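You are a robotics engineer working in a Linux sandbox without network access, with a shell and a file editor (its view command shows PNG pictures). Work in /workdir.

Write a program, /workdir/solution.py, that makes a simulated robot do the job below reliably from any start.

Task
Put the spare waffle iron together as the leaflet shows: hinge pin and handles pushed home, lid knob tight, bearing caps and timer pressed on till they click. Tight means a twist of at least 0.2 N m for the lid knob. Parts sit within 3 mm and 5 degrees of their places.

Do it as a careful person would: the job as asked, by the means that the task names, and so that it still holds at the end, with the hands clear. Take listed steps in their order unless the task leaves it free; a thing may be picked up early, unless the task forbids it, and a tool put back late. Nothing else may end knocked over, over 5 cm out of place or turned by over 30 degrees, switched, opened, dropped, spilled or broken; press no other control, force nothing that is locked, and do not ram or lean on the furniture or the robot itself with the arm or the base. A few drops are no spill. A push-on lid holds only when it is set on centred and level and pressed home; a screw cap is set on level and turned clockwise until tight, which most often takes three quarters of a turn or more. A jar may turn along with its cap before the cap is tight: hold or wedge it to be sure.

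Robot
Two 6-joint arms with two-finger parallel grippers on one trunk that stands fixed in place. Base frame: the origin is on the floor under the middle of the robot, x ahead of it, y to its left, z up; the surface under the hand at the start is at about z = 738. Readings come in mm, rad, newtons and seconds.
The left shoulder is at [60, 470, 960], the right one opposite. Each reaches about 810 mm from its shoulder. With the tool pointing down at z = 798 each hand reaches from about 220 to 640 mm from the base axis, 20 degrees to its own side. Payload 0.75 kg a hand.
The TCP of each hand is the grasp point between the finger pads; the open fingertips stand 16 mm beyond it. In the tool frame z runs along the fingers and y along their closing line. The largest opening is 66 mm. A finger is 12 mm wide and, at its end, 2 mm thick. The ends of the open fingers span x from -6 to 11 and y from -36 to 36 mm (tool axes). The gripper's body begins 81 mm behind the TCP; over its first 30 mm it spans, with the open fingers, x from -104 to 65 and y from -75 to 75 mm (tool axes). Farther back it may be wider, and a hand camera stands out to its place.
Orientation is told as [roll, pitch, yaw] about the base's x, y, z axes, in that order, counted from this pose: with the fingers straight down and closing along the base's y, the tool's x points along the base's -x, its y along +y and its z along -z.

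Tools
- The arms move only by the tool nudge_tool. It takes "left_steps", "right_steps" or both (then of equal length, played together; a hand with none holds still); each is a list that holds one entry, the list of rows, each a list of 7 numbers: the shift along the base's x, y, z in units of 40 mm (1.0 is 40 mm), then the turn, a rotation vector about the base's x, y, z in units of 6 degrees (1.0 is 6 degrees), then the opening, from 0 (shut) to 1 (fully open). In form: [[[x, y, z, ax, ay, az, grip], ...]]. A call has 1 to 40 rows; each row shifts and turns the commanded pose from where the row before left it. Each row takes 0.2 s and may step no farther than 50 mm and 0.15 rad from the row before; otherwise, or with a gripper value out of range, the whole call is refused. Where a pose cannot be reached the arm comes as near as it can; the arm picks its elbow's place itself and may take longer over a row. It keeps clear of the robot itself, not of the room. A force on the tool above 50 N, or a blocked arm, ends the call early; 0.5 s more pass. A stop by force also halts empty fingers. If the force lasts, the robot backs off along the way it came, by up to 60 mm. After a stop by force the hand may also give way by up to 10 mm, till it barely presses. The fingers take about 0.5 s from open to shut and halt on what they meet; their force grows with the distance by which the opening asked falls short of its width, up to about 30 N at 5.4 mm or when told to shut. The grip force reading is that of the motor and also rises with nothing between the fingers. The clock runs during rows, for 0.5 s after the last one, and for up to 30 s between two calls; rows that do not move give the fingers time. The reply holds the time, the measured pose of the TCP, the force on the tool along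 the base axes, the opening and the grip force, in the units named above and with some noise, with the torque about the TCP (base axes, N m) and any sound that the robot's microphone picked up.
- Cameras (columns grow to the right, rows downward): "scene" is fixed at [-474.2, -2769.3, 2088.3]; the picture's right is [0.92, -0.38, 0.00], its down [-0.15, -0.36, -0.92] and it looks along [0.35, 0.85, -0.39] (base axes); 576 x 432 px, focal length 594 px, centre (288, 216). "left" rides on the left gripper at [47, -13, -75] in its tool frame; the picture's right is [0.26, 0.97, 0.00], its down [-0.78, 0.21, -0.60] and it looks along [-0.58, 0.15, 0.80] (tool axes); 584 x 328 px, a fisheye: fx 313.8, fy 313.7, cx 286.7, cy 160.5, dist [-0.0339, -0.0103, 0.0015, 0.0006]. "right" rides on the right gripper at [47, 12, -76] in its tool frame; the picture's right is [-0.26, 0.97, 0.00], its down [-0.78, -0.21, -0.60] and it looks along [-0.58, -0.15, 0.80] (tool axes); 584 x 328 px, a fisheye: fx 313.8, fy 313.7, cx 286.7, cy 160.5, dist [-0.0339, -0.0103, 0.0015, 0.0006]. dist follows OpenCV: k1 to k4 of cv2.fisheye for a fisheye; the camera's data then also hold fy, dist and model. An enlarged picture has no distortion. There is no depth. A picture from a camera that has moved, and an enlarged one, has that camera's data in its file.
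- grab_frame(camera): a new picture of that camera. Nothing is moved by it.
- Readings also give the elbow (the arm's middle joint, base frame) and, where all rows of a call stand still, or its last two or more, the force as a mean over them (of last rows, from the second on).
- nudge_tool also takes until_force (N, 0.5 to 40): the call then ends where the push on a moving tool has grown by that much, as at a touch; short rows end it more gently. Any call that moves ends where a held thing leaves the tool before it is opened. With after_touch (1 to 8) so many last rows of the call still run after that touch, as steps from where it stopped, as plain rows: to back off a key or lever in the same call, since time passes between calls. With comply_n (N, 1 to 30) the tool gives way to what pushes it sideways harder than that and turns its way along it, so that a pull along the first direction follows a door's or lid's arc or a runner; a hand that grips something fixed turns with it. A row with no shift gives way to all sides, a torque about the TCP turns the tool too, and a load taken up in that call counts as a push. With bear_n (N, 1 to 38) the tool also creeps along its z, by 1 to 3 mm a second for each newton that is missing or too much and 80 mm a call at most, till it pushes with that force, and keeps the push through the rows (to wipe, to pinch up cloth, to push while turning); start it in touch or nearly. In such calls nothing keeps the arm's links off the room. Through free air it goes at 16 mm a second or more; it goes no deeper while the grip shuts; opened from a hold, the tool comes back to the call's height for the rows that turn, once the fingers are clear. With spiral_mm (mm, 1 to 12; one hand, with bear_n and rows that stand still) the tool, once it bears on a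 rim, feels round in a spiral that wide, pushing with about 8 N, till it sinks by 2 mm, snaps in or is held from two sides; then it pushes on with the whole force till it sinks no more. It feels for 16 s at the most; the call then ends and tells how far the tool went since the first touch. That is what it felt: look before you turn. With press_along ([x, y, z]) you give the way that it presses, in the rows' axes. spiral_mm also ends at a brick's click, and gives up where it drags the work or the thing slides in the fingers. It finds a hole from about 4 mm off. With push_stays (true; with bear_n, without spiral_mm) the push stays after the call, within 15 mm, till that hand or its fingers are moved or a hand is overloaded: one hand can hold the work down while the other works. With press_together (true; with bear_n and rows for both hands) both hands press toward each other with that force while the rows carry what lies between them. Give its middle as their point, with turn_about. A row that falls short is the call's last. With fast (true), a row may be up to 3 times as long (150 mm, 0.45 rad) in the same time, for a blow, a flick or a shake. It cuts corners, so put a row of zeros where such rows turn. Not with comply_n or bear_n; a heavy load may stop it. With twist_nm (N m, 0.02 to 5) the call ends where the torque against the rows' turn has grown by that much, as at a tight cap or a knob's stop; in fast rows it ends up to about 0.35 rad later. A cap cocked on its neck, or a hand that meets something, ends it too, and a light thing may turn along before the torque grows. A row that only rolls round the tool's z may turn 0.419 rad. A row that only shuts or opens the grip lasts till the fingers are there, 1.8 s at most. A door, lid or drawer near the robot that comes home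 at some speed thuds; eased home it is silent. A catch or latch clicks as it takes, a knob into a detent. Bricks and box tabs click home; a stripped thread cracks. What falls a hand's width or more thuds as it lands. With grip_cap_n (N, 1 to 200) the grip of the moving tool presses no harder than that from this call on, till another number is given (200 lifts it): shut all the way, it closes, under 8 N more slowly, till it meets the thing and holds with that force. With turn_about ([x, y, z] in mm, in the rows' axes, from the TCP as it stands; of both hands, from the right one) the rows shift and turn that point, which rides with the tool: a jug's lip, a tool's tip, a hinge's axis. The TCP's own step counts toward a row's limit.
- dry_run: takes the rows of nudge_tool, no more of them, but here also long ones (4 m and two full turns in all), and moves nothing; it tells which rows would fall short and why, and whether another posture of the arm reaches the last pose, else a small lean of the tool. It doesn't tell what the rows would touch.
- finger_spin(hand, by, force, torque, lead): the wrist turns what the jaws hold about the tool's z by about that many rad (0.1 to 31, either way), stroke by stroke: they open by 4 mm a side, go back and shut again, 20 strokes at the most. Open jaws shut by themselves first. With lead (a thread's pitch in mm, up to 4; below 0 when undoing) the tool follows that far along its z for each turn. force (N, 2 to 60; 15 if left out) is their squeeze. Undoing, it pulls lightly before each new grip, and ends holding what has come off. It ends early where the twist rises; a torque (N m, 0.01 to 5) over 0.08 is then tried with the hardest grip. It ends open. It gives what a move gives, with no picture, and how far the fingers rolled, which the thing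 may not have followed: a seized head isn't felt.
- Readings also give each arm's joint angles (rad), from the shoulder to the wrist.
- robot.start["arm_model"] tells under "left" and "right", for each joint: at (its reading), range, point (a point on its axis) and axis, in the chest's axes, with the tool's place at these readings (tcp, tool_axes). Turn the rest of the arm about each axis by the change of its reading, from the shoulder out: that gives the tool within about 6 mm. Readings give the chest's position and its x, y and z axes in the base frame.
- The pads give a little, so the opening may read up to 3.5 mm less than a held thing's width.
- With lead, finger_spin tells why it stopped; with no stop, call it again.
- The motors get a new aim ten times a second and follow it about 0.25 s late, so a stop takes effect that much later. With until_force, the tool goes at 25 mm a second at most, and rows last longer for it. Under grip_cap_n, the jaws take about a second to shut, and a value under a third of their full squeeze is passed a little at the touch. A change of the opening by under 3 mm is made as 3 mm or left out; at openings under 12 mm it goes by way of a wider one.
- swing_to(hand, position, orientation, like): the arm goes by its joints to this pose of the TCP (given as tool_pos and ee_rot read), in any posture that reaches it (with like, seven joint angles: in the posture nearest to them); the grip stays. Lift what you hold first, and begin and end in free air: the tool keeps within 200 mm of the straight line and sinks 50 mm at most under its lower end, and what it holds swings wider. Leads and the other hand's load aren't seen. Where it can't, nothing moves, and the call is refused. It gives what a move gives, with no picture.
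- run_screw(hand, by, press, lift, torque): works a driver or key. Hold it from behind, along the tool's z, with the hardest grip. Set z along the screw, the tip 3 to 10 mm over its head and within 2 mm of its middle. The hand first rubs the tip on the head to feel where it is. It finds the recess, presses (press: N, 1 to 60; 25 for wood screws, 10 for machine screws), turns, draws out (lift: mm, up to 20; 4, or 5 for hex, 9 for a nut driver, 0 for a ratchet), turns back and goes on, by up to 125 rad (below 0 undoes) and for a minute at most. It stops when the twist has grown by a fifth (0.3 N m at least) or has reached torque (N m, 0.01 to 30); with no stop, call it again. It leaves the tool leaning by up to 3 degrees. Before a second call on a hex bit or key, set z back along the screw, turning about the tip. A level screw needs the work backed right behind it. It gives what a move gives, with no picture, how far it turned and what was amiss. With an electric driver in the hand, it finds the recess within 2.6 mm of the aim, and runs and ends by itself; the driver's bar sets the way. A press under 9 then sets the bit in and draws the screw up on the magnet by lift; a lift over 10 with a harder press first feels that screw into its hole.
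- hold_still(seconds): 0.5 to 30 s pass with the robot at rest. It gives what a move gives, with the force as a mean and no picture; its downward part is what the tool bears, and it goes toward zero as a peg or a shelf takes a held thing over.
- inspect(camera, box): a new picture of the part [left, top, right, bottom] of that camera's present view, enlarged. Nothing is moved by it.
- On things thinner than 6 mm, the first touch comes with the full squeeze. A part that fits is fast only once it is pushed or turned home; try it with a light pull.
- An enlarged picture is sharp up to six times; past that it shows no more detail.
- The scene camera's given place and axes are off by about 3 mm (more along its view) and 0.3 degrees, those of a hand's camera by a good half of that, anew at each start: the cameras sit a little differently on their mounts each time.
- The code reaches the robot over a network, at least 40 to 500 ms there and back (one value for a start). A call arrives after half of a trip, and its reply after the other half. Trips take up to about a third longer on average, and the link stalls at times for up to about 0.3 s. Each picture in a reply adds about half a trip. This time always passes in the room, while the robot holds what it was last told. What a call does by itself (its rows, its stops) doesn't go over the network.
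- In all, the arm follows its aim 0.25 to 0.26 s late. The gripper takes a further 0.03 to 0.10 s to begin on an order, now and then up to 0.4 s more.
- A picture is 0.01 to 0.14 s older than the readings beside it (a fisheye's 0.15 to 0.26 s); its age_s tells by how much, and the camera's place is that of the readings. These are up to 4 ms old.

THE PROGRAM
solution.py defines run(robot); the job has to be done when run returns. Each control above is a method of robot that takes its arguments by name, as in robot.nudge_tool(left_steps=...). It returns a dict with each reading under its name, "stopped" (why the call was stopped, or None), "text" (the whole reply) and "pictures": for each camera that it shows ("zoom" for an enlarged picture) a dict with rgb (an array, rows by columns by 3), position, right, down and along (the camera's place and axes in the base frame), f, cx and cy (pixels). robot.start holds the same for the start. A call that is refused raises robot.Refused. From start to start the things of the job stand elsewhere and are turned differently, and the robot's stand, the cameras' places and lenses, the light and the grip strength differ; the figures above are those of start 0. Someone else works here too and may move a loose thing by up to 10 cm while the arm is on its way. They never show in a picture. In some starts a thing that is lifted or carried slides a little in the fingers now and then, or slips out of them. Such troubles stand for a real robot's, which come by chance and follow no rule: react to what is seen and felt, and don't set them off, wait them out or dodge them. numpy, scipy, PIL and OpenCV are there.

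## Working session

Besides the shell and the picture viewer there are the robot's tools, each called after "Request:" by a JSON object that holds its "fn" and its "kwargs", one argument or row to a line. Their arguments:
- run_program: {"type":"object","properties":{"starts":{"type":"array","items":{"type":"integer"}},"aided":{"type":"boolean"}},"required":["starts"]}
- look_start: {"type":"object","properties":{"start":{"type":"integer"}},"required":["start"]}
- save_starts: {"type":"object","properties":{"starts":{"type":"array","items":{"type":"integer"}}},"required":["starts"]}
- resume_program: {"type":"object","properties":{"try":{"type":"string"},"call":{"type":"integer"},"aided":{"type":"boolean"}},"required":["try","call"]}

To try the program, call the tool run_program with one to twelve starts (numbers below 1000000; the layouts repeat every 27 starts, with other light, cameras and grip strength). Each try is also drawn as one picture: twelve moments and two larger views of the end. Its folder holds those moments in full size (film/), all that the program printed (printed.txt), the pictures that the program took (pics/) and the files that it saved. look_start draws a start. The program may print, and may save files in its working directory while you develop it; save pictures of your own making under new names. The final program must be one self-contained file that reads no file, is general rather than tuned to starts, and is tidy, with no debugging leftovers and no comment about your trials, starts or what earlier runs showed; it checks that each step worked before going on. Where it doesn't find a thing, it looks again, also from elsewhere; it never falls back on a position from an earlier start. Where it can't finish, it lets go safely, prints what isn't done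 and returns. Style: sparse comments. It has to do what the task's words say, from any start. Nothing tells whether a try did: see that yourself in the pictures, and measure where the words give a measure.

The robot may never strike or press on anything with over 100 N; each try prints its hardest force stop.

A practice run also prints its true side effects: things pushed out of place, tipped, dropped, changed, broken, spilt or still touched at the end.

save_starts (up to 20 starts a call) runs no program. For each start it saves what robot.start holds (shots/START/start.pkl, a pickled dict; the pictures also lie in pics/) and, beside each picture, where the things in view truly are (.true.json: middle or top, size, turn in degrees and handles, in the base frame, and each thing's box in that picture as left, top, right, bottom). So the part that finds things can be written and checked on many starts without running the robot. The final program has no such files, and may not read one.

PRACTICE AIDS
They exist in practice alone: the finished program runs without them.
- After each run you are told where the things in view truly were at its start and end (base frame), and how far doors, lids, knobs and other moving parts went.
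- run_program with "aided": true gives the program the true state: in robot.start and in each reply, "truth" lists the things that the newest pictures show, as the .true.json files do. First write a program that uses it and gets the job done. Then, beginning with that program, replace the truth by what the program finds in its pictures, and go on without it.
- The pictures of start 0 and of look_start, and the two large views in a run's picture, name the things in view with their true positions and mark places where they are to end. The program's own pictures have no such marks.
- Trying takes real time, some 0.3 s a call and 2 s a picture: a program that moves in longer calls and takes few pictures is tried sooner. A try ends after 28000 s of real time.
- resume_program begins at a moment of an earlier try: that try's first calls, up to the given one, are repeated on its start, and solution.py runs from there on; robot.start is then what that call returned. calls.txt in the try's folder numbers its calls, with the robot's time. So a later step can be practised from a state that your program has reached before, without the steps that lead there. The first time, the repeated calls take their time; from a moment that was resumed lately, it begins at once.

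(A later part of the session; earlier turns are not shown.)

```bash
cd /workdir && cat src/i_hands.py src/j_table.py
```

```text
# ---------------------------------------------------------------- taking hold and putting down

PAD, TIP = vec(3, 0, 9), vec(3.4, 0, 16)
STRENGTH = 11.5
SMALL = (BLOCK, CAP, HANDLE, PIN, KNOB, TIMER)


class Grip:
    """A pose of the tool in a part's axes; slant: the part turns so far as the fingers shut."""

    def __init__(self, point, closing, approach, width, cost, play=8.0, slant=0.0, sway=1.0):
        R = np.array([np.cross(closing, approach), closing, approach]).T
        self.shut = pose(point - R @ PAD, R)
        self.T = pose(point - rz(slant) @ R @ PAD, rz(slant) @ R)
        self.width, self.cost, self.slant, self.sway = width, cost, slant, sway
        self.opening = min(66.0, width + 2 * play)


def grips_at(point, closing, width, cost=0.0, lean=50, **how):
    closing = unit(closing)
    return [Grip(vec(*point), k * closing, rot(closing * a) @ -EZ, width, cost, **how)
            for a in np.arange(-lean, min(lean + 1, 180), 10) * DEG for k in BOTH]


def pokes_at(point, way):
    """Poses in which the shut fingers meet an upright face with the corner of their tips."""
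    found = []
    for lean in (20, 30, 40, 50):
        for k in BOTH:
            closing, approach = k * np.cross(way, EZ), np.sin(lean * DEG) * way - np.cos(lean * DEG) * EZ
            R = np.array([np.cross(closing, approach), closing, approach]).T
            corner = TIP + 5 * np.sign(R[:, 0] @ way) * EX
            found.append(Grip(point + R @ (PAD - corner), closing, approach, 0, abs(lean - 40) / 40, play=0))
    return found


def around(step):
    return [vec(np.cos(a), np.sin(a), 0) for a in np.arange(0, 360, step) * DEG]


def every_grip(kind):
    if kind is PAN:
        return [g for k in BOTH for g in
                grips_at((0, k * 88.5, 24), EY, 3) + grips_at((k * 99, 0, 11.5), EX, 2, 0.3)
                + grips_at((k * 99, 25, 11.5), EX, 2, 0.6) + grips_at((k * 99, -25, 11.5), EX, 2, 0.6)]
    if kind is HOUSING:
        return [g for u in around(15) if u[0] > 0.6 and abs(u[1]) > 0.3
                for g in grips_at(92.2 * u + 15 * EZ, u, 5.5, 0.5 * abs(u[1]), 20, sway=4)]
    if kind is EARED:
        return [g for u in around(10) if abs(u[0]) > 0.3 for g in grips_at(84 * u + 26 * EZ, u, 6, play=6, sway=1.5)]
    if kind is BOSSED:
        return [g for u in around(15)[:12] for g in grips_at((0, 0, 26), u, 22, play=10)]
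    if kind is LID:
        return grips_at((48, 0, 43), EY, 22.6, lean=30)
    if kind is BLOCK:
        return grips_at((0, 0, 27), EY, 38, lean=180) + grips_at((0, 0, 23), EX, 24, 0.25, 180)
    if kind is CAP:
        return grips_at((0, 0, 22), EY, 49, lean=180, play=7) + grips_at((0, 0, 33), EX, 31, 0.8, 180)
    if kind is PIN:
        return grips_at((0, -32, 11), EX, 20, lean=180)
    if kind is KNOB:
        return [g for u in around(30)[:6] for g in grips_at((0, 0, 14), u, 30, lean=180)]
    if kind is TIMER:
        return grips_at((0, 0, 13), EY, 36, lean=180) + grips_at((0, 0, 13), EX, 48, 0.3, 180, play=7)
    return grips_at((10, 0, 11), EY, 24, lean=180)


def spin_grips():
    """Grips on the knob that put its axis on that of the wrist."""
    return [Grip(12.5 * EZ + 2.6 * np.cross(u, -EZ), u, -EZ, 30, 0) for u in around(30)]


def askew_grips(kind):
    """Rough grips on a long part that is too far off to be met squarely."""
    if kind not in (HANDLE, PIN):
        return []
    point, closing, width = ((0, 0, 11), EY, 24) if kind is HANDLE else ((0, -30, 11), EX, 20)
    return [g for slant in (-48, -35, -20, 20, 35, 48)
            for g in grips_at(point, closing, width, 0.5 + abs(slant) / 40, play=21, slant=slant * DEG, sway=4)]


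def alike(kind, T):
    """All poses in which a part looks as at T."""
    turns = kind.turns or 24
    return [T @ flat(0, 0, 0, 2 * np.pi * k / turns) for k in range(turns)]


def seen_from(T, cov):
    """A covariance given at the pose T of a body's axes, in the body's own axes."""
    return adjoint(T) @ cov @ adjoint(T).T


def lying(local, shift, turn):
    return seen_from(pose(R=local[:3, :3].T), spread(shift, shift, 0.15, 0.05, 0.05, turn))


class Hands(Rig):
    def effort(self, arm, q, weight):
        return weight_torques(arm.hand, q)[1] + torques(arm.hand, q, -EZ * weight)[1]

    def stance(self, arm, T, weight=0.0):
        """How awkward a pose of the tool is; infinite if it is out of reach."""
        q = arm.joints(T) if T[2, 2] < -0.1 else None
        if q is None:
            return np.inf
        return (0.7 * np.arccos(max(-1.0, min(1.0, -T[2, 2]))) + 0.2 * abs(q[3]) + 0.08 * abs(q[5])
                + 1.5 * max(0, 0.95 - q[2]) + 2 * max(0, 0.55 - q[4])
                + 2 * max(0, self.effort(arm, q, weight) - STRENGTH))

    def choose(self, arms, part, grips, places, way=45 * EZ):
        """The handiest (cost, arm, grip, place) to bring a part to one of the (cost, pose) places, or None."""
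        rooms, best = {}, (np.inf,)

        def free(arm, grip, at, without=None):
            if (arm, without) not in rooms:
                rooms[arm, without] = Room(self, arm, False, without)
            return rooms[arm, without].clearance(arm.joints(at), grip.opening) > 1.0

        picks = []
        for arm in arms:
            for grip in grips:
                T = part.pose() @ grip.T
                cost = grip.cost + self.stance(arm, T)
                if cost < np.inf and arm.joints(T @ pose(-55 * EZ)) is not None:
                    picks.append((cost, arm, grip))
        for first, arm, grip in sorted(picks, key=lambda p: p[0]):
            if first >= best[0] or not free(arm, grip, part.pose() @ grip.T):
                continue
            ends = []
            for extra, place in places:
                if first + extra < best[0]:
                    T = place @ grip.shut
                    cost = first + extra + max(self.stance(arm, B, part.kind.weight) for B in (T, shifted(T, way)))
                    ends.append((cost, place))
            for cost, place in sorted(ends, key=lambda e: e[0])[:6]:
                if cost < best[0] and free(arm, grip, place @ grip.shut, part):
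                    best = cost, arm, grip, place
        return best if len(best) > 1 else None

    def make_way(self, arm, T):
        """Brings the tool to T, with the other arm out of the way if need be."""
        try:
            if Room(self, arm).from_partner(arm.joints(T)) < 30:
                raise Trouble("the other hand is there")
            self.travel(arm, T)
        except Trouble:
            self.rest(self.other(arm))
            self.travel(arm, T)

    def rest(self, arm):
        T = pose((280, 480 * SIDE[arm.hand], 1030), DOWN)
        if arm.touching is None and gap(arm.pose(), T)[0] > 40:
            self.travel(arm, T)

    def sight(self, arm, part):
        """Measures a part that is about to be taken, and what lies around it."""
        part.loosen(lying(part.local, 2.5, 2.5))
        if not self.measure_all(self.picture(arm), first=part)[part]:
            raise Trouble(f"the {part.kind.name} is not where it was")

    def reach_for(self, arm, part, grip):
        at = lambda back: part.pose() @ grip.T @ pose(-back * EZ)
        self.make_way(arm, at(55))
        self.sight(arm, part)
        arm.grip = grip.opening / 66
        self.glide(arm, at(30), 6)
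        self.settle(arm, lambda: at(26), 1.5, 3)
        self.glide(arm, at(5), 6)
        arm.touching = part
        self.advance(arm, lambda: at(0), at(0)[:3, 2], 4.0, near=1.0)

    def grasp(self, arm, part, grip):
        self.set_grip(arm, 0)
        if not -5 < arm.width - grip.width < 4:
            self.draw_back(arm, grip.opening)
            raise Trouble(f"the fingers missed the {part.kind.name}")
        off = inv(part.pose() @ grip.T @ pose(PAD)) @ arm.pose() @ pose(PAD)
        off = pose(off[:3, 3] * (1, 0, 1), ry(rotvec(off[:3, :3])[1]))
        part.put(arm, pose(PAD) @ inv(grip.shut @ pose(PAD) @ off), np.zeros((6, 6)))
        arm.held, arm.hold = part, grip
        self.doubt_hold(arm, grip.sway)

    def doubt_hold(self, arm, much):
        part = arm.held
        part.loosen(seen_from(inv(part.local) @ pose(PAD), spread(0.8, 0.25, 0.8, 0.8, 1.5, 0.6) * much ** 2))

    def lift(self, arm, height=30):
        """Lifts what the hand holds; if it is too far off for the shoulder, slides it nearer first."""
        part = arm.held
        inward = unit((shoulder(arm.hand) - arm.pose()[:3, 3]) * (1, 1, 0))
        for _ in range(8):
            if self.effort(arm, arm.q, part.kind.weight) < STRENGTH:
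                break
            self.glide(arm, shifted(arm.pose(), 15 * inward), 5)
        arm.borne, arm.borne_at, arm.touching = part.kind.weight, apply(part.local, part.kind.centre), None
        self.glide(arm, self.raised(arm, arm.q, height), 6)

    def check_hold(self, arm, view, much=1.0):
        part = arm.held
        if arm.width < arm.hold.width - 6:
            raise Trouble(f"the {part.kind.name} slipped out")
        self.doubt_hold(arm, much)
        return self.measure(view, part)

    def take(self, arm, part, grip):
        self.reach_for(arm, part, grip)
        self.grasp(arm, part, grip)
        self.lift(arm)
        self.check_hold(arm, self.picture(arm), grip.sway)

    def advance(self, arm, goal, way, most, firm=0.0, near=0.5, step=4.0):
        """Moves along way till goal() is near and holds against firm newtons, or pushing with most is in vain.

        Returns how far off the goal still is.
        """
        off = lambda: goal()[:3, 3] - arm.pose()[:3, 3]
        force, was, trim, clicks, soft = 0.0, 0.0, np.zeros(3), self.clicks, arm.softness(way)
        for _ in range(45):
            before = off() @ way
            if before < near and (was >= firm or before < -4):
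                break
            lead = np.clip(before + 0.3, 0.5, 2.0 if force > 1.5 else step)
            path = self.line(arm, arm.pose(), shifted(goal(), (lead - before) * way + trim), 2.0)
            if path is None:
                break
            path += [path[-1]] * int(abs(force - was) / 3)
            push = np.outer(np.linspace(was, force, len(path) + 1)[1:], way)
            if not self.send({arm: arm.rows(path, push) + arm.still(1)}):
                self.get_in_step(arm)
                was = 0.0
                break
            was, gain = force, before - off() @ way
            self.advanced(arm, goal, way, force)
            aside = off() - (off() @ way) * way
            trim = 0.85 * trim + 0.6 * unit(aside) * max(0, np.linalg.norm(aside) - 0.4)
            trim *= min(1, 2.5 / (np.linalg.norm(trim) + 1e-9))
            stalled = gain < 0.35 * lead
            if self.clicks > clicks or stalled and force >= most:
                break
            if stalled or off() @ way < near:
                force = min(most, force + min(2.0, 2.5 / soft) + 0.35 * force)
            else:
                force = max(0, force - max(0, gain - lead) / soft)
        arm.pushing, arm.eased = was * way, arm.joints(shifted(goal(), -(off() @ way) * way), 0.0)
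        return off() @ way

    def advanced(self, arm, goal, way, force):
        pass

    def relax(self, *arms):
        """Stops pushing, and stays where the tool is."""
        count = 1 + int(max(np.linalg.norm(arm.pushing) for arm in arms) / 4)
        fading, plans = np.linspace(1, 0, count + 1)[1:], {}
        for arm in arms:
            arm.side[1:3] = 0
            arm.last = arm.q if arm.eased is None else (arm.q + arm.eased) / 2
            plans[arm] = arm.rows([arm.last] * count, np.outer(fading, arm.pushing)) + arm.still(1)
            arm.pushing = np.zeros(3)
        self.send(plans)

    def let_go(self, arm, base, local, cov):
        part = arm.held
        arm.borne = 0.0
        self.relax(arm)
        part.put(base, local, cov)
        arm.held = None
        self.draw_back(arm, arm.hold.opening)

    def draw_back(self, arm, opening):
        self.set_grip(arm, opening)
        self.glide(arm, arm.pose() @ pose(-30 * EZ), 5)
        arm.touching, arm.grip = None, 1.0
        self.glide(arm, arm.pose() @ pose(-25 * EZ), 8)

    def set_down(self, arm, local):
        """Puts the held part on the table and measures where it lies."""
        part = arm.held
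        at = lambda up: shifted(self.table.pose() @ local, up * EZ) @ inv(part.local)
        self.make_way(arm, at(30))
        self.check_hold(arm, self.picture(arm), 1.5)
        self.glide(arm, at(8), 6)
        arm.touching = self.table
        self.advance(arm, lambda: at(0), -EZ, 6.0, 2.0)
        lies = inv(self.table.pose()) @ part.pose() @ inv(local)
        local = flat(*lies[:2, 3], 0, yaw_of(lies)) @ local
        local[:2, 3] = part.pose()[:2, 3]
        self.let_go(arm, self.table, local, lying(local, 2.0, 2.0))
        self.sight(arm, part)


# ---------------------------------------------------------------- making room, and drawing the frame within reach

WORK_X, WORK_Y = 345, -130
CELL = 5.0


class Workplace(Hands):
    def of_kind(self, kind):
        return [p for p in self.parts if p.kind is kind]

    def plan_table(self):
        """The table reaches at least as far as the parts on it; the frame is to come to its near edge."""
        self.frame, self.housing, self.lid = (self.of_kind(kind)[0] for kind in (FRAME, HOUSING, LID))
        self.axes = flat(*self.frame.local[:2, 3], 0, yaw_of(self.frame.local))
        P = apply(inv(self.axes), np.vstack([apply(p.local, p.kind.coarse) for p in self.parts]))[:, :2]
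        self.low, self.high = P.min(0), P.max(0)
        y = min(0, max(self.low[1] + 106, apply(inv(self.axes), (WORK_X, WORK_Y, 0))[1]))
        x = (WORK_Y - apply(self.axes, (0, y, 0))[1]) / self.axes[1, 0]
        self.stops = [vec(0, y), vec(x, y)]
        self.lanes = [(vec(-170, y - 105), vec(170, 105)), (vec(min(x, 0) - 170, y - 105), vec(max(x, 0) + 170, y + 105))]

    def footprint(self, kind, local):
        return thinned(apply(inv(self.axes) @ local, kind.coarse)[:, :2], 8.0)

    def from_lanes(self, P):
        return np.min([np.linalg.norm(P - np.clip(P, low, high), axis=-1) for low, high in self.lanes]
                      + [np.full(P.shape[:-1], 999.0)], axis=0)

    def in_lane(self, part):
        return self.from_lanes(self.footprint(part.kind, part.local)).min() < 14

    def spots(self, part, rests, apart, ignore=(), also=()):
        """Free poses on the table for a part, each with the room that it has to spare."""
        origin = self.low - 320
        grid = np.moveaxis(np.indices(((self.high + 320 - origin) / CELL).astype(int)), 0, -1) * CELL + origin
        cells = lambda P: tuple(np.clip(np.round((P - origin) / CELL).astype(int), 0, np.array(grid.shape[:2]) - 1).T)
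        empty = np.ones(grid.shape[:2], np.uint8)
        for P in [apply(p.pose(), p.kind.skin) for p in self.parts if p is not part and p not in ignore] + [
                self.leaflet, *also]:
            empty[cells(apply(inv(self.axes), P)[:, :2])] = 0
        room = np.minimum(cv2.distanceTransform(empty, cv2.DIST_L2, 5) * CELL - apart, self.from_lanes(grid) - 22)
        on_table = np.minimum(grid - self.low, self.high - grid).min(-1) - 12
        middles = grid[::2, ::2][on_table[::2, ::2] > 0]
        found = []
        for rest in rests:
            P = apply(rest, part.kind.coarse)
            spare = np.full(len(middles), 99.0)
            for field, points in ((room, P), (on_table, P[P[:, 2] < 12])):
                for p in thinned(points[:, :2], 8.0 if part.kind in SMALL else 16.0):
                    spare = np.minimum(spare, field[cells(middles + p)])
            found += [(s, self.axes @ shifted(rest, (*m, 0))) for s, m in zip(spare, middles) if s > 0]
        return found

    def shift_to(self, part, arms, places, grips=None):
        """Brings a part to the best of some (cost, pose on the table)."""
        places = sorted(places, key=lambda p: p[0])
        places = places[:12] + places[12:400:12]
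        plan = self.choose(arms, part, grips or every_grip(part.kind), [(c, self.table.pose() @ T) for c, T in places])
        if plan is None:
            raise Trouble(f"no way to move the {part.kind.name}")
        _, arm, grip, place = plan
        self.take(arm, part, grip)
        self.set_down(arm, inv(self.table.pose()) @ place)

    def park(self, part, also=()):
        """Lays a small part down upright where the right hand reaches it well."""
        rests = [flat(0, 0, 0, a * DEG) for a in (range(0, 360, 30) if part.kind.turns else (0,))]
        places = []
        for spare, T in self.spots(part, rests, 30, also=also):
            out = (T[:3, 3] - shoulder("right"))[:2]
            far = np.linalg.norm(out)
            across = abs(unit(out) @ T[:2, 0 if part.kind is PIN else 1]) if part.kind.turns else 0
            cost = max(0, far - 490) / 100 * (1 + across) + max(0, 290 - far) / 40 + spare / 40
            places += [(cost, B) for B in ([T] if part.kind.turns else alike(part.kind, T)[::4])]
        self.shift_to(part, self.arms, places, every_grip(part.kind) + askew_grips(part.kind))

    def clear_spot(self, part, local):
        wanted = cKDTree(self.footprint(part.kind, local))
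        for p in self.parts:
            if p.kind in SMALL and p.parent is self.table and wanted.query(self.footprint(p.kind, p.local))[0].min() < 28:
                self.park(p, [apply(local, part.kind.skin)])

    def stage_housing(self):
        """Lays the housing where both hands will reach it: its long stem at the frame's front left corner."""
        corner = self.axes @ flat(*self.stops[-1] + (-190, -105), 0)
        small = [p for p in self.parts if p.kind in SMALL]
        places = [(np.linalg.norm(apply(T, (250, 0, 0)) - corner[:3, 3]) / 25 + abs(yaw_of(inv(corner) @ T) + 0.42) * 2, T)
                  for _, T in self.spots(self.housing, [flat(0, 0, 0, -a * DEG) for a in (10, 17, 24, 31)], 16, small)]
        if not places:
            raise Trouble("no room for the housing")
        best = min(places, key=lambda p: p[0])
        self.clear_spot(self.housing, best[1])
        self.shift_to(self.housing, [self.left], [best])

    def move_lid_aside(self):
        rest = flat(0, 0, 0, yaw_of(inv(self.axes) @ self.lid.local))
        small = [p for p in self.parts if p.kind in SMALL]
        places = [(np.linalg.norm(T[:3, 3] - self.lid.local[:3, 3]) / 100, T)
                  for _, T in self.spots(self.lid, [rest], 14, small)]
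        if not places:
            raise Trouble("no room for the lid")
        best = min(places, key=lambda p: p[0])
        self.clear_spot(self.lid, best[1])
        self.shift_to(self.lid, [self.right], [best])

    def make_room(self):
        if self.in_lane(self.lid):
            self.move_lid_aside()
        self.stage_housing()
        while True:
            waiting = [p for p in self.parts if p.kind in SMALL and self.in_lane(p)]
            if not waiting:
                break
            self.park(min(waiting, key=lambda p: p.local[1, 3]))

    def frame_offset(self, stop):
        return apply(self.axes, (*stop, 0)) - self.frame.local[:3, 3]

    def handiest(self, arm, part, grips, poses=()):
        """The best grip on a part that is to pass through the given poses."""
        room = Room(self, arm, partner=False)
        rate = lambda g: g.cost + max(self.stance(arm, T @ g.T) for T in (part.pose(), *poses))
        for grip in sorted(grips, key=rate):
            T = part.pose() @ grip.T
            if rate(grip) < np.inf and arm.joints(T @ pose(-55 * EZ)) is not None and room.clearance(
                    arm.joints(T), grip.opening) > 0.5:
                return grip
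        raise Trouble(f"the {arm.hand} hand does not reach the {part.kind.name}")

    def drag_frame(self, arm, stop, press):
        frame, kept, start = self.frame, arm.bias.copy(), arm.pose()
        way = unit(self.frame_offset(stop))
        for _ in range(12):
            left = self.frame_offset(stop)
            if left @ way < 6:
                break
            was = arm.pose()[:3, 3]
            goal = pose((*(was + unit(left) * min(35, np.linalg.norm(left)))[:2], start[2, 3]), start[:3, :3])
            path = self.line(arm, arm.pose(), goal, 4.0)
            if path is None:
                break
            push = 8 * way - press * EZ
            free = self.send({arm: arm.rows(path, np.linspace(arm.pushing, push, len(path))) + arm.still(2)})
            arm.pushing = push
            self.advanced(arm, lambda: goal, way, 8)
            if free:
                off = arm.q - path[-1]
                arm.bias += 0.5 * off
            frame.local = shifted(frame.local, (arm.pose()[:3, 3] - was) * (1, 1, 0))
            frame.loosen(lying(frame.local, 5, 2.5))
            if not free or not self.measure(self.picture(arm), frame):
                frame.loosen(lying(frame.local, 12, 4))
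                break
        arm.bias = kept
        self.relax(arm)

    def pull_frame(self):
        """Hooks the fingertips behind the fence, and draws the frame to the table's near edge."""
        arm, frame, stop = self.right, self.frame, self.stops[0]
        grips = [Grip(vec(0, -84 - 7 * np.sin(a), 18 + 7 * np.cos(a) + 5.5 * np.sin(a)), k * EX, rx(a) @ -EZ, 34, 0)
                 for a in np.arange(0, 41, 5) * DEG for k in BOTH]
        grips = [g for g in grips if g.T[1, 0] < 0]
        grip = self.handiest(arm, frame, grips, [shifted(frame.pose(), self.frame_offset(stop))])
        self.reach_for(arm, frame, grip)
        self.advance(arm, lambda: frame.pose() @ grip.T, -EZ, 10.0, 6.0)
        self.drag_frame(arm, stop, 12)
        self.glide(arm, shifted(arm.pose(), 15 * EZ), 5)
        self.draw_back(arm, grip.opening)
        self.sight(arm, frame)

    def hold_post(self, arm, poses=()):
        x = -150 * SIDE[arm.hand]
        grips = grips_at((x, 0, 72), EY, 56, lean=70, play=5) + grips_at((x, 0, 80), EX, 30, 0.3, 70)
        grip = self.handiest(arm, self.frame, grips, poses)
        self.reach_for(arm, self.frame, grip)
        self.set_grip(arm, 0)
        return grip

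    def slide_frame(self):
        offset = self.frame_offset(self.stops[1])
        arm = self.left if offset[1] > 0 else self.right
        grip = self.hold_post(arm, [shifted(self.frame.pose(), offset)])
        self.drag_frame(arm, self.stops[1], 0)
        self.draw_back(arm, grip.opening)
        self.sight(arm, self.frame)

    def bring_frame(self):
        for _ in range(3):
            if self.frame_offset(self.stops[0]) @ self.axes[:3, 1] < -15:
                self.pull_frame()
        for _ in range(3):
            if abs(self.frame_offset(self.stops[1]) @ self.axes[:3, 0]) > 15:
                self.slide_frame()
        self.lanes = []
```

```bash
cd /workdir && cat src/k_job.py src/dev_log.py res.py lg.sh mk.sh exp12.py
```

```text
# ---------------------------------------------------------------- putting it together

class Seat:
    """Where a part belongs on its base, which way and how deep it goes in, and the push that this may take."""

    def __init__(self, base, local, depth, push, way=-EZ, mouth=(0, 0, 0), short=0.0):
        self.base, self.local, self.depth, self.push, self.short = base, local, depth, push, short
        self.local_way, self.mouth = way, vec(*mouth)

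    def way(self):
        return self.base.pose()[:3, :3] @ self.local_way

    def pose(self, out=0.0):
        return shifted(self.base.pose() @ self.local, -out * self.way())

    def spot(self):
        return apply(self.pose(self.depth), self.mouth)


class Job(Workplace):
    def plan(self, part, seat, arms, grips):
        places = [(0, T) for T in alike(part.kind, seat.pose(seat.short))]
        return self.choose(arms, part, grips, places, -(seat.depth + 25) * seat.way())

    def relay(self, part, seat, arms, grips):
        """Lays a part down where a hand can take it straight to its seat."""
        yaw, was = yaw_of(inv(self.axes) @ seat.pose()), part.local
        rests = [flat(0, 0, 0, yaw + a * DEG) for a in ((0, -25, 25, -50, 50) if part.kind.turns else (0,))]
        rate = lambda T: abs(np.linalg.norm((T[:3, 3] - shoulder(arms[0].hand))[:2]) - 450) / 100 + np.linalg.norm(
            T[:3, 3] - was[:3, 3]) / 400
        places = sorted(((rate(T) - min(spare, 20) / 40, T) for spare, T in self.spots(part, rests, 25)),
                        key=lambda p: p[0])
        good = []
        for cost, T in places[:600:15]:
            part.local = T
            plan = self.plan(part, seat, arms, grips)
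            part.local = was
            if plan is not None:
                good += [(cost + plan[0], B) for B in alike(part.kind, T)[::1 if part.kind.turns else 4]]
        self.shift_to(part, self.arms, good, every_grip(part.kind) + askew_grips(part.kind))

    def fetch(self, part, seat, arms, grips=None):
        grips = grips or every_grip(part.kind)
        plan = self.plan(part, seat, arms, grips)
        if plan is None or plan[0] > 2.5:
            self.relay(part, seat, arms, grips)
            plan = self.plan(part, seat, arms, grips)
        if plan is None:
            raise Trouble(f"no way to bring the {part.kind.name} to its seat")
        _, arm, grip, place = plan
        seat.local = inv(seat.base.pose()) @ shifted(place, seat.short * seat.way())
        self.take(arm, part, grip)
        return arm

    def watch(self, arm, spot):
        """Brings the free hand to where its camera shows the spot at which the other one works."""
        eye = self.other(arm)
        around_spot = spot + 14 * np.vstack([np.eye(3), -np.eye(3)])
        screens = [(hand_shape(arm.width), inv(arm.pose()))] + [
            (p.shape, inv(p.pose())) for p in self.parts if p is not arm.held]
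        for distances in ((230, 290), (360, 440), (540,)):
            rated = []
            for far in distances:
                for k, T in enumerate(self.viewpoints(eye, spot, far, (32, 22, 45))[:40:2]):
                    at = (T @ eye.eye.local)[:3, 3]
                    hidden = np.any([s.hides(apply(B, around_spot + 12 * unit(at - spot)), apply(B, at))
                                     for s, B in screens], axis=0)
                    rated.append((hidden.mean() + 0.02 * k + far / 600, T))
            if self.go_to_any(eye, [T for _, T in sorted(rated, key=lambda r: r[0])]):
                return True
        return False

    def study(self, arm, seat, eyes, sway=0.5):
        """Measures the held part against its base."""
        part = arm.held
        if arm.width < arm.hold.width - 6:
            raise Trouble(f"the {part.kind.name} slipped out")
        self.doubt_hold(arm, sway * arm.hold.sway)
        for eye in eyes:
            if eye is arm and part.kind not in SMALL:
                view = self.picture(eye)
            else:
                view = self.picture(eye, (seat.spot() + part.centre()) / 2, 2.2 * part.shape.size + 80)
            for p in [part] + [p for p in self.parts if p.fitted][::-1]:
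                self.measure(view, p)

    def line_up(self, arm, seat):
        at = lambda out: seat.pose(seat.depth + out) @ inv(arm.held.local)
        self.make_way(arm, at(28))
        eyes = [arm, self.other(arm)] if self.watch(arm, seat.spot()) else [arm]
        self.study(arm, seat, eyes, 1.0)
        self.glide(arm, at(9), 5)
        self.settle(arm, lambda: at(7), 1.0, 3)
        self.study(arm, seat, eyes)
        self.glide(arm, at(4), 3)
        return eyes

    def insert(self, arm, seat, eyes):
        part = arm.held
        goal = lambda: seat.pose(seat.short) @ inv(part.local)
        arm.touching = seat.base
        left = self.advance(arm, goal, seat.way(), seat.push + 4, seat.push * (not seat.short), step=3.0)
        self.study(arm, seat, eyes, 2.0)
        return left

    def push_braced(self, arm, seat):
        """Pushes the held part in sideways while the other hand holds the frame against it."""
        part, brace, way = arm.held, self.other(arm), seat.way()
        grip = self.hold_post(brace)
        self.frame.loosen(lying(self.frame.local, 1.5, 0.7))
        self.study(arm, seat, [arm])
        goal = lambda: seat.pose() @ inv(part.local)
        self.settle(arm, lambda: shifted(goal(), -(seat.depth + 3) * way))
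        arm.touching = seat.base
        anchor, home, clicks = brace.q.copy(), brace.pose()[:3, 3], self.clicks
        drift = lambda: (brace.pose()[:3, 3] - home) * (1, 1, 0)
        left = lambda: (goal()[:3, 3] + drift() - arm.pose()[:3, 3]) @ way
        force, extra = 0.0, np.zeros(3)
        for _ in range(45):
            before = left()
            lead = 2.0 if force > 3 or before > seat.depth - 4 else 5.0
            path = self.line(arm, arm.pose(), shifted(goal(), (lead - before) * way + drift()), 2.0)
            path += [path[-1]] * 2
            wanted = {arm: force * way, brace: -force * way - 10 * EZ + extra}
            free = self.send({a: a.rows(p, np.linspace(a.pushing, wanted[a], len(p) + 1)[1:]) + a.still(1)
                              for a, p in ((arm, path), (brace, [anchor] * len(path)))})
            for a in self.arms:
                a.pushing = wanted[a]
            self.advanced(arm, goal, way, force)
            self.advanced(brace, lambda: pose(home, brace.pose(anchor)[:3, :3]), way, -force)
            if not free or self.clicks > clicks or force >= seat.push:
                break
            if np.linalg.norm(drift()) > 4:
                extra -= 1.0 * unit(drift())
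            if before - left() < 0.35 * lead:
                force = min(seat.push, force + 1.5 + 0.15 * force)
        self.relax(arm, brace)
        self.frame.local = shifted(self.frame.local, drift())
        self.frame.loosen(lying(self.frame.local, 3, 1.5))
        self.draw_back(brace, grip.opening)
        self.measure_all(self.picture(brace), self.frame)
        self.study(arm, seat, [arm], 2)
        self.report(part, seat)

    def install(self, part, seat, arms, grips=None):
        arm = self.fetch(part, seat, arms, grips)
        eyes = self.line_up(arm, seat)
        if seat.local_way[2]:
            self.insert(arm, seat, eyes)
        else:
            self.push_braced(arm, seat)
            self.watch(arm, seat.pose()[:3, 3])
        self.finish_part(arm, seat, eyes)

    def finish_part(self, arm, seat, eyes):
        part = arm.held
        self.let_go(arm, seat.base, inv(seat.base.pose()) @ part.pose(), spread(5, 2, 2, 2, 2, 2))
        part.fitted = True
        for eye in eyes:
            self.measure_all(self.picture(eye, part.centre(), 2.2 * part.shape.size + 80), part, 200)
        self.report(part, seat)

    def report(self, part, seat):
        pass

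    def nearest_loose(self, kind, point):
        return min((p for p in self.of_kind(kind) if not p.fitted), key=lambda p: np.linalg.norm(p.centre() - point))

    def fit_pan(self):
        self.install(self.of_kind(PAN)[0], Seat(self.frame, flat(0, 0, 18), 5, 2), [self.right])

    def fit_block(self, x):
        seat = Seat(self.frame, flat(x, 0, 92), 12, 8)
        self.install(self.nearest_loose(BLOCK, seat.spot()), seat, self.arms[::-1])

    def carry_together(self, goal, step):
        """Moves the housing, which both hands hold, straight to a pose."""
        part, right = self.housing, self.right
        now = part.pose()
        far, turned = gap(now, goal)
        n = int(max(far, 300 * turned) / step) + 1
        paths = {arm: [arm.joints(blend(now, goal, (k + 1) / n) @ inv(now) @ arm.pose(), 0.0) for k in range(n)]
                 for arm in self.arms}
        if any(q is None for path in paths.values() for q in path):
            raise Trouble("the hands do not reach with the housing")
        pivot, tang = (apply(inv(now) @ arm.pose(), PAD) for arm in self.arms)
        free = self.send({arm: arm.rows(path) + arm.still(2) for arm, path in paths.items()})
        for arm in self.arms:
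            if free and arm.touching is None:
                arm.learn()
        turn = np.cross(unit(tang - pivot), unit(apply(inv(part.pose()) @ right.pose(), PAD) - pivot))
        part.local = part.local @ pose(pivot) @ pose(R=rot(turn)) @ pose(-pivot)
        return free

    def study_housing(self, seat, much=1.0):
        part = self.housing
        if any(arm.width < arm.hold.width - 6 for arm in self.arms):
            raise Trouble("the housing slipped out")
        part.loosen(seen_from(pose((-116, 0, 40)), spread(0.8, 0.5, 0.8, 1.0, 0.3, 0.3) * much ** 2))
        for arm in self.arms:
            self.measure_all(self.picture(arm), part, 330)

    def fit_housing(self):
        part, seat = self.housing, Seat(self.frame, flat(0, 0, 106), 12, 3)
        over = lambda: seat.pose(52)
        poses = [shifted(part.pose(), 156 * EZ), over(), seat.pose()]
        for arm, grips, share in ((self.left, grips_at((-116, 0, 40), EY, 52, play=7), 0.65),
                                  (self.right, grips_at((232, 0, 22), EY, 14.6, play=10), 0.35)):
            arm.hold = self.handiest(arm, part, grips, poses)
            self.reach_for(arm, part, arm.hold)
        for arm in self.arms:
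            arm.grip = 0.0
        self.send({arm: arm.still(5) for arm in self.arms})
        part.put(self.left, inv(self.left.pose()) @ part.pose(), spread(1, 1, 0.5, 1, 0.3, 0.5))
        for arm, share in zip(self.arms, (0.65, 0.35)):
            arm.held, arm.borne, arm.borne_at, arm.touching = part, share * HOUSING.weight, PAD, None
        self.carry_together(shifted(part.pose(), 25 * EZ), 5)
        self.study_housing(seat, 2)
        self.carry_together(poses[0], 10)
        self.carry_together(over(), 12)
        for out in (24, 17, 15):
            self.study_housing(seat)
            self.report(part, seat)
            self.carry_together(seat.pose(out), 4)
        for arm in self.arms:
            arm.touching = self.frame
        for out in (12, 9, 6, 3, 0, -2):
            self.report(part, seat)
            self.carry_together(seat.pose(out), 2)
        self.study_housing(seat)
        self.report(part, seat)
        for arm in self.arms:
            arm.borne, arm.held = 0.0, None
            self.relax(arm)
            arm.grip = arm.hold.opening / 66
        self.send({arm: arm.still(4) for arm in self.arms})
        part.put(self.frame, seat.local, spread(2, 2, 2, 2, 1, 1))
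        part.fitted = True
        for arm in self.arms:
            self.draw_back(arm, arm.hold.opening)
        for arm in self.arms:
            self.measure_all(self.picture(arm), part, 330)
        self.report(part, seat)

    def fit_cap(self, x):
        seat = Seat(self.frame, flat(x, 0, 104), 28, 30)
        self.install(self.nearest_loose(CAP, seat.spot()), seat, self.arms[::-1])

    def fit_handle(self, base, z):
        seat = Seat(base, flat(217, 0, z), 70, 33, -EX, (-37, 0, 10))
        grips = [g for g in every_grip(HANDLE) if g.T[0, 0] > 0]
        self.install(self.nearest_loose(HANDLE, seat.spot()), seat, [self.right], grips)

    def fit_eared(self):
        self.install(self.of_kind(EARED)[0], Seat(self.housing, flat(0, 0, 4), 22, 1, short=5), self.arms)

    def fit_bossed(self):
        self.install(self.of_kind(BOSSED)[0], Seat(self.housing, flat(0, 0, 23.7), 6, 2), self.arms)

    def play(self, arm, poses, push=None):
        path = [arm.joints(T, 0.0) for T in poses]
        if any(q is None for q in path):
            raise Trouble(f"the {arm.hand} hand does not reach")
        self.get_in_step(arm)
        arm.pushing = np.zeros(3) if push is None else push
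        return self.send({arm: arm.rows(path, [arm.pushing] * len(path)) + arm.still(1)})

    def fit_lid(self):
        lid = self.lid
        x, y = apply(inv(self.housing.pose()), self.of_kind(BOSSED)[0].pose()[:3, 3])[:2]
        seat = Seat(self.housing, flat(x, y, 26, y / 116), 29, 2, mouth=(-116, 0, -8), short=23)
        arm = self.fetch(lid, seat, [self.right], [g for g in every_grip(LID) if g.T[0, 0] > 0])
        eyes = self.line_up(arm, seat)
        self.insert(arm, seat, eyes)
        self.report(lid, seat)
        self.play(arm, [seat.pose(23 - 0.25 * k) @ flat(0, 0, 0, 2.5 * DEG * np.sin(k * np.pi / 4)) @ inv(lid.local)
                        for k in range(1, 37)])
        self.study(arm, seat, eyes, 2.0)
        self.report(lid, seat)
        seat.local, seat.short, seat.depth = flat(0, 0, 26), 0, 15
        self.insert(arm, seat, eyes)
        self.finish_part(arm, seat, eyes)

    def pin_seat(self):
        return Seat(self.housing, flat(-116, -11, 30), 60, 25, EY, (0, 45, 10))

    def fit_pin(self):
        seat = self.pin_seat()
        grips = [g for g in every_grip(PIN) if g.T[1, 0] < 0]
        arm = self.fetch(self.of_kind(PIN)[0], seat, [self.right], grips)
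        self.line_up(arm, seat)

    def fit_knob(self):
        grips = [g for g in every_grip(KNOB) if g.T[2, 2] < -0.999]
        self.install(self.of_kind(KNOB)[0], Seat(self.lid, flat(0, 0, 45), 10, 3), [self.right], grips)

    def fit_timer(self):
        self.install(self.of_kind(TIMER)[0], Seat(self.lid, flat(57.75, 0, 36), 10, 30), [self.right])

    def steps(self):
        return [(self.fit_pan,), (self.fit_block, -150), (self.fit_block, 150), (self.fit_housing,),
                (self.fit_cap, -150), (self.fit_cap, 150), (self.fit_handle, self.housing, 11), (self.fit_eared,),
                (self.fit_bossed,), (self.fit_lid,), (self.fit_pin,), (self.fit_knob,), (self.fit_timer,),
                (self.fit_handle, self.lid, 12)]

    def assemble(self):
        self.frame.fitted = True
        for step, *how in self.steps():
            step(*how)


import pickle, time, copy
np.set_printoptions(suppress=True, precision=2, linewidth=200)
OUT = open("out.txt", "w")
def say(*a):
    print(*a, file=OUT, flush=True)
NAMES = {'waffle iron frame': (FRAME, 0), 'drip pan': (PAN, 0), 'bearing block': (BLOCK, 0), 'iron housing': (HOUSING, -41), 'eared waffle grid': (EARED, 0),
         'bossed waffle grid': (BOSSED, 0), 'iron lid': (LID, -62.5), 'hinge pin': (PIN, 0), 'iron handle': (HANDLE, 0), 'bearing cap': (CAP, 0), 'lid knob': (KNOB, 0), 'clip-on timer': (TIMER, 0)}
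def true_parts(reply):
    return [(NAMES[t['name']][0], flat(*t['centre'][:2], t['foot_top_z'][0], t['yaw'] * DEG) @ flat(NAMES[t['name']][1], 0, 0), t) for t in reply.get('truth', []) if t['name'] in NAMES]
def show(T):
    return '(%.1f %.1f %.1f | %.1f %.1f %.1f)' % (*T[:3, 3], *Rotation.from_matrix(T[:3, :3]).as_euler('xyz', degrees=True))
class Spy:
    def __init__(self, robot):
        self.robot, self.start, self.Refused, self.n, self.truth, self.pic = robot, robot.start, robot.Refused, 0, true_parts(robot.start), None
    def __getattr__(self, name):
        def call(**kw):
            r = getattr(self.robot, name)(**kw); self.n += 1
            if r.get('truth'): self.truth = true_parts(r)
            if r.get('pictures'): self.pic = list(r['pictures'].values())[0]
            extra = {k: v for k, v in r.items() if not k.startswith(("left_", "right_", "chest", "stopped in")) and k not in ("text", "pictures", "truth", "time", "head pan, tilt") and v is not None and 'times;' not in k and 'joints allow' not in k and k not in ('taken', 'stops so far')}
            if extra: say('   !! call', self.n, name, str(extra)[:420])
            return r
        return call
class Logged:
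    views = None
    def picture(self, arm, *a, **k):
        view = super().picture(arm, *a, **k)
        self.flush(); self.cur = (self.robot.n, view, [])
        if self.views is not None:
            self.views.append(dict(n=self.robot.n, hand=arm.hand, pic=self.robot.pic, reply={k: v for k, v in self.reply.items() if k not in ('pictures', 'truth')}, eye=arm.eye.pose(), truth=[(k.name, T) for k, T, t in self.robot.truth]))
        return view
    def flush(self):
        if getattr(self, 'cur', None):
            n, view, marks = self.cur
            im = (255 * (view.rgb / 255.) ** 0.75).astype(np.uint8); im[~view.free] = im[~view.free] // 2 + np.uint8([0, 0, 60])
            for uv, good in marks:
                for u in uv: cv2.circle(im, tuple(np.round(u * 8).astype(int)), 4, (0, 255, 0) if good else (255, 0, 255), -1, cv2.LINE_AA, 3)
            cv2.putText(im, '%d %s' % (n, view.arm.hand), (3, 14), 0, 0.5, (255, 255, 0))
            cv2.imwrite('v%04d.jpg' % n, im[..., ::-1], [cv2.IMWRITE_JPEG_QUALITY, 90]); self.cur = None
    def record(self, view, part, fit, good):
        if getattr(self, 'cur', None) and self.cur[1] is view: self.cur[2].append((fit.trace().uv, good))
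        name = part.kind.name if hasattr(part, 'kind') else 'fingers'
        err = ''
        ts = [T for k, T, t in self.robot.truth if hasattr(part, 'kind') and k is part.kind]
        if ts:
            P = part.pose(); T = min(ts, key=lambda T: np.linalg.norm(T[:3, 3] - P[:3, 3]))
            err = 'err %s %.1f' % (P[:3, 3] - T[:3, 3], wrap(yaw_of(P) - yaw_of(T), 2 * np.pi / part.kind.turns if part.kind.turns else 1e-9) / DEG)
        say('    v%d %s %-13s %s m%.2f n%3d s%4.1f d%s %s' % (self.robot.n, view.arm.hand[0], name, 'ok ' if good else 'BAD', fit.match, fit.shown, fit.strain, show(inv(fit.C0) @ fit.C), err))
    def advanced(self, arm, goal, way, force):
        say('      adv c%d %s F%.1f left %.1f off %s w%.1f f%s dq%s' % (self.robot.n, arm.hand[0], force, (goal()[:3, 3] - arm.pose()[:3, 3]) @ way, show(pose(arm.pose()[:3, 3] - goal()[:3, 3], arm.pose()[:3, :3] @ goal()[:3, :3].T)), arm.width, arm.force.round(), ((arm.aim + arm.sag(arm.q) - arm.q) / DEG).round(1)))
    def take(self, arm, part, grip):
        T = part.pose() @ grip.T
        say('== take', part.kind.name, arm.hand, 'c%d r %.0f tilt %.0f slant %.0f' % (self.robot.n, np.linalg.norm((T[:3, 3] - shoulder(arm.hand))[:2]), np.arccos(-T[2, 2] * .99999) / DEG, grip.slant / DEG))
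        super().take(arm, part, grip)
        say('   held w%.1f' % arm.width, show(inv(pose(PAD)) @ part.local @ grip.shut @ pose(PAD)))
    moves = None
    def send(self, plans, **how):
        r = super().send(plans, **how)
        if self.moves is not None:
            for arm in plans:
                self.moves.append(dict(n=self.robot.n, hand=arm.hand, q=arm.q.copy(), aim=arm.aim.copy(), side=arm.side.copy(), load=arm.load(arm.q), free=arm.touching is None and r, bias=arm.bias.copy(), force=arm.force, moment=np.array(self.reply[arm.hand + '_moment']), sag=arm.sag(arm.q), pushing=arm.pushing))
        return r

def save_state(w, name):
    robot, w.robot, cur, w.cur, views, w.views = w.robot, None, getattr(w, 'cur', None), None, w.views, None
    kinds = {id(k): n for n, k in globals().items() if isinstance(k, Kind)}; shapes = {id(k.shape): n for n, k in globals().items() if isinstance(k, Kind)}
    class P(pickle.Pickler):
        def persistent_id(self, o):
            if id(o) in kinds: return ('k', kinds[id(o)])
            if id(o) in shapes: return ('s', shapes[id(o)])
            if isinstance(o, type) and globals().get(o.__name__) is o: return ('c', o.__name__)
    with open('state_%s_%d.pkl' % (name, robot.n), 'wb') as f: P(f).dump({k: v for k, v in w.__dict__.items() if k not in ('moves', 'reply')})
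    say('## saved', name, robot.n)
    w.robot, w.cur, w.views = robot, cur, views
def load_state(cls, robot, blob, n):
    import io, base64, zlib
    class U(pickle.Unpickler):
        def persistent_load(self, p):
            return globals()[p[1]].shape if p[0] == 's' else globals()[p[1]]
    w = cls.__new__(cls); w.__dict__.update(U(io.BytesIO(zlib.decompress(base64.b64decode(blob)))).load()); w.robot = Spy(robot); w.robot.n = n
    return w
def truth_init(w):
    zt = w.robot.truth[0][1][2, 3]
    for k, T, t in w.robot.truth:
        w.parts.append(Part(w.belief, k, w.table, shifted(T, (0, 0, -zt)), spread(3, 3, 0.15, 0.05, 0.05, 1)))
    w.leaflet = apply(w.of_kind(FRAME)[0].pose(), crust(corners(pm(260), (135, 345), (0, 275)), 12.0))
    for arm in w.arms: w.rest(arm)
    for arm in w.arms: w.calibrate_mount(arm)
    for arm, spots in ((w.right, ((600, -170), (380, -150), (690, -640), (390, -560))), (w.left, ((600, -100), (380, -80), (400, 230), (680, 380)))):
        for spot in spots:
            w.go_to_any(arm, w.viewpoints(arm, vec(*spot, 740), 450, (70, 60, 50), (290, 150)))
            w.measure_all(w.picture(arm), within=620)
        w.rest(arm)
def finish(w):
    w.flush(); pickle.dump(w.moves, open('moves.pkl', 'wb'))
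    if w.views is not None: pickle.dump(w.views, open('views.pkl', 'wb'))
def _report(self, part, seat):
    tr = ''
    ts = [t for k, T, t in self.robot.truth if k is part.kind]
    if ts:
        t = min(ts, key=lambda t: np.linalg.norm(np.array(t['centre']) - part.centre()))
        tr = 'truth %s z%s yaw %s' % (t['centre'], t['foot_top_z'], t['yaw'])
    say('   REPORT c%d' % self.robot.n, part.kind.name, 'vs seat', show(inv(seat.pose()) @ part.pose()), tr)
Logged.report = _report
def run_steps(w, first, last):
    w.frame.fitted = True
    for k, (step, *how) in enumerate(w.steps()):
        if first <= k <= last:
            say('#### step', k, step.__name__, 'c%d t%.0f cpu%.0f' % (w.robot.n, w.reply['time'], time.process_time()))
            step(*how); save_state(w, 's%d' % (k + 1))
def patch(w):
    w.clicks = getattr(w, "clicks", 0)
    for arm in w.arms:
        arm.eased = None
        if not hasattr(arm, 'borne'): arm.borne, arm.borne_at = 0.0, np.zeros(3)
"""res.py RUN STATE 'code' -> builds solution.py that resumes there"""
import sys,glob,base64,zlib,subprocess,re
f=glob.glob(f'runs/{sys.argv[1]}/state_{sys.argv[2]}_*.pkl')[0]; n=int(f[:-4].split('_')[-1])
code=sys.argv[3]
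if code.endswith('.py'): code=open(code).read()
blob=base64.b64encode(zlib.compress(open(f,'rb').read())).decode()
body='\n'.join('        '+l for l in code.split('\n'))
open('tmp/exp.py','w').write(f'''
class Dev(Logged, Job): pass
BLOB = "{blob}"
def run(robot):
    import traceback
    w = load_state(Dev, robot, BLOB, {n}); w.views = []; w.moves = []; w.reply = robot.start
    patch(w)
    try:
{body}
    except Exception:
        traceback.print_exc(file=OUT)
    finish(w)
''')
subprocess.run('./mk.sh src/dev_log.py tmp/exp.py',shell=True); print('resume',sys.argv[1],'call',n)
#!/bin/bash
# lg.sh RUN [regex of kinds to show views for]
awk -v pat="${2:-XXX}" '/^    v[0-9]/ { if ($0 ~ pat || $0 ~ /BAD/) print; next } {print}' runs/$1/out.txt | cut -c1-${3:-175}
#!/bin/bash
# usage: mk.sh extra files...
cat src/[a-z]_*.py "$@" > solution.py && python -m py_compile solution.py && wc -l solution.py

class Dev(Logged, Workplace): pass
def run(robot):
    import traceback
    w = Dev(Spy(robot)); w.views = []; w.moves = []
    try:
        truth_init(w)
        w.plan_table(); w.make_room(); save_state(w, 'room'); w.bring_frame(); save_state(w, 'frame')
    except Exception:
        traceback.print_exc(file=OUT)
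    finish(w)
```

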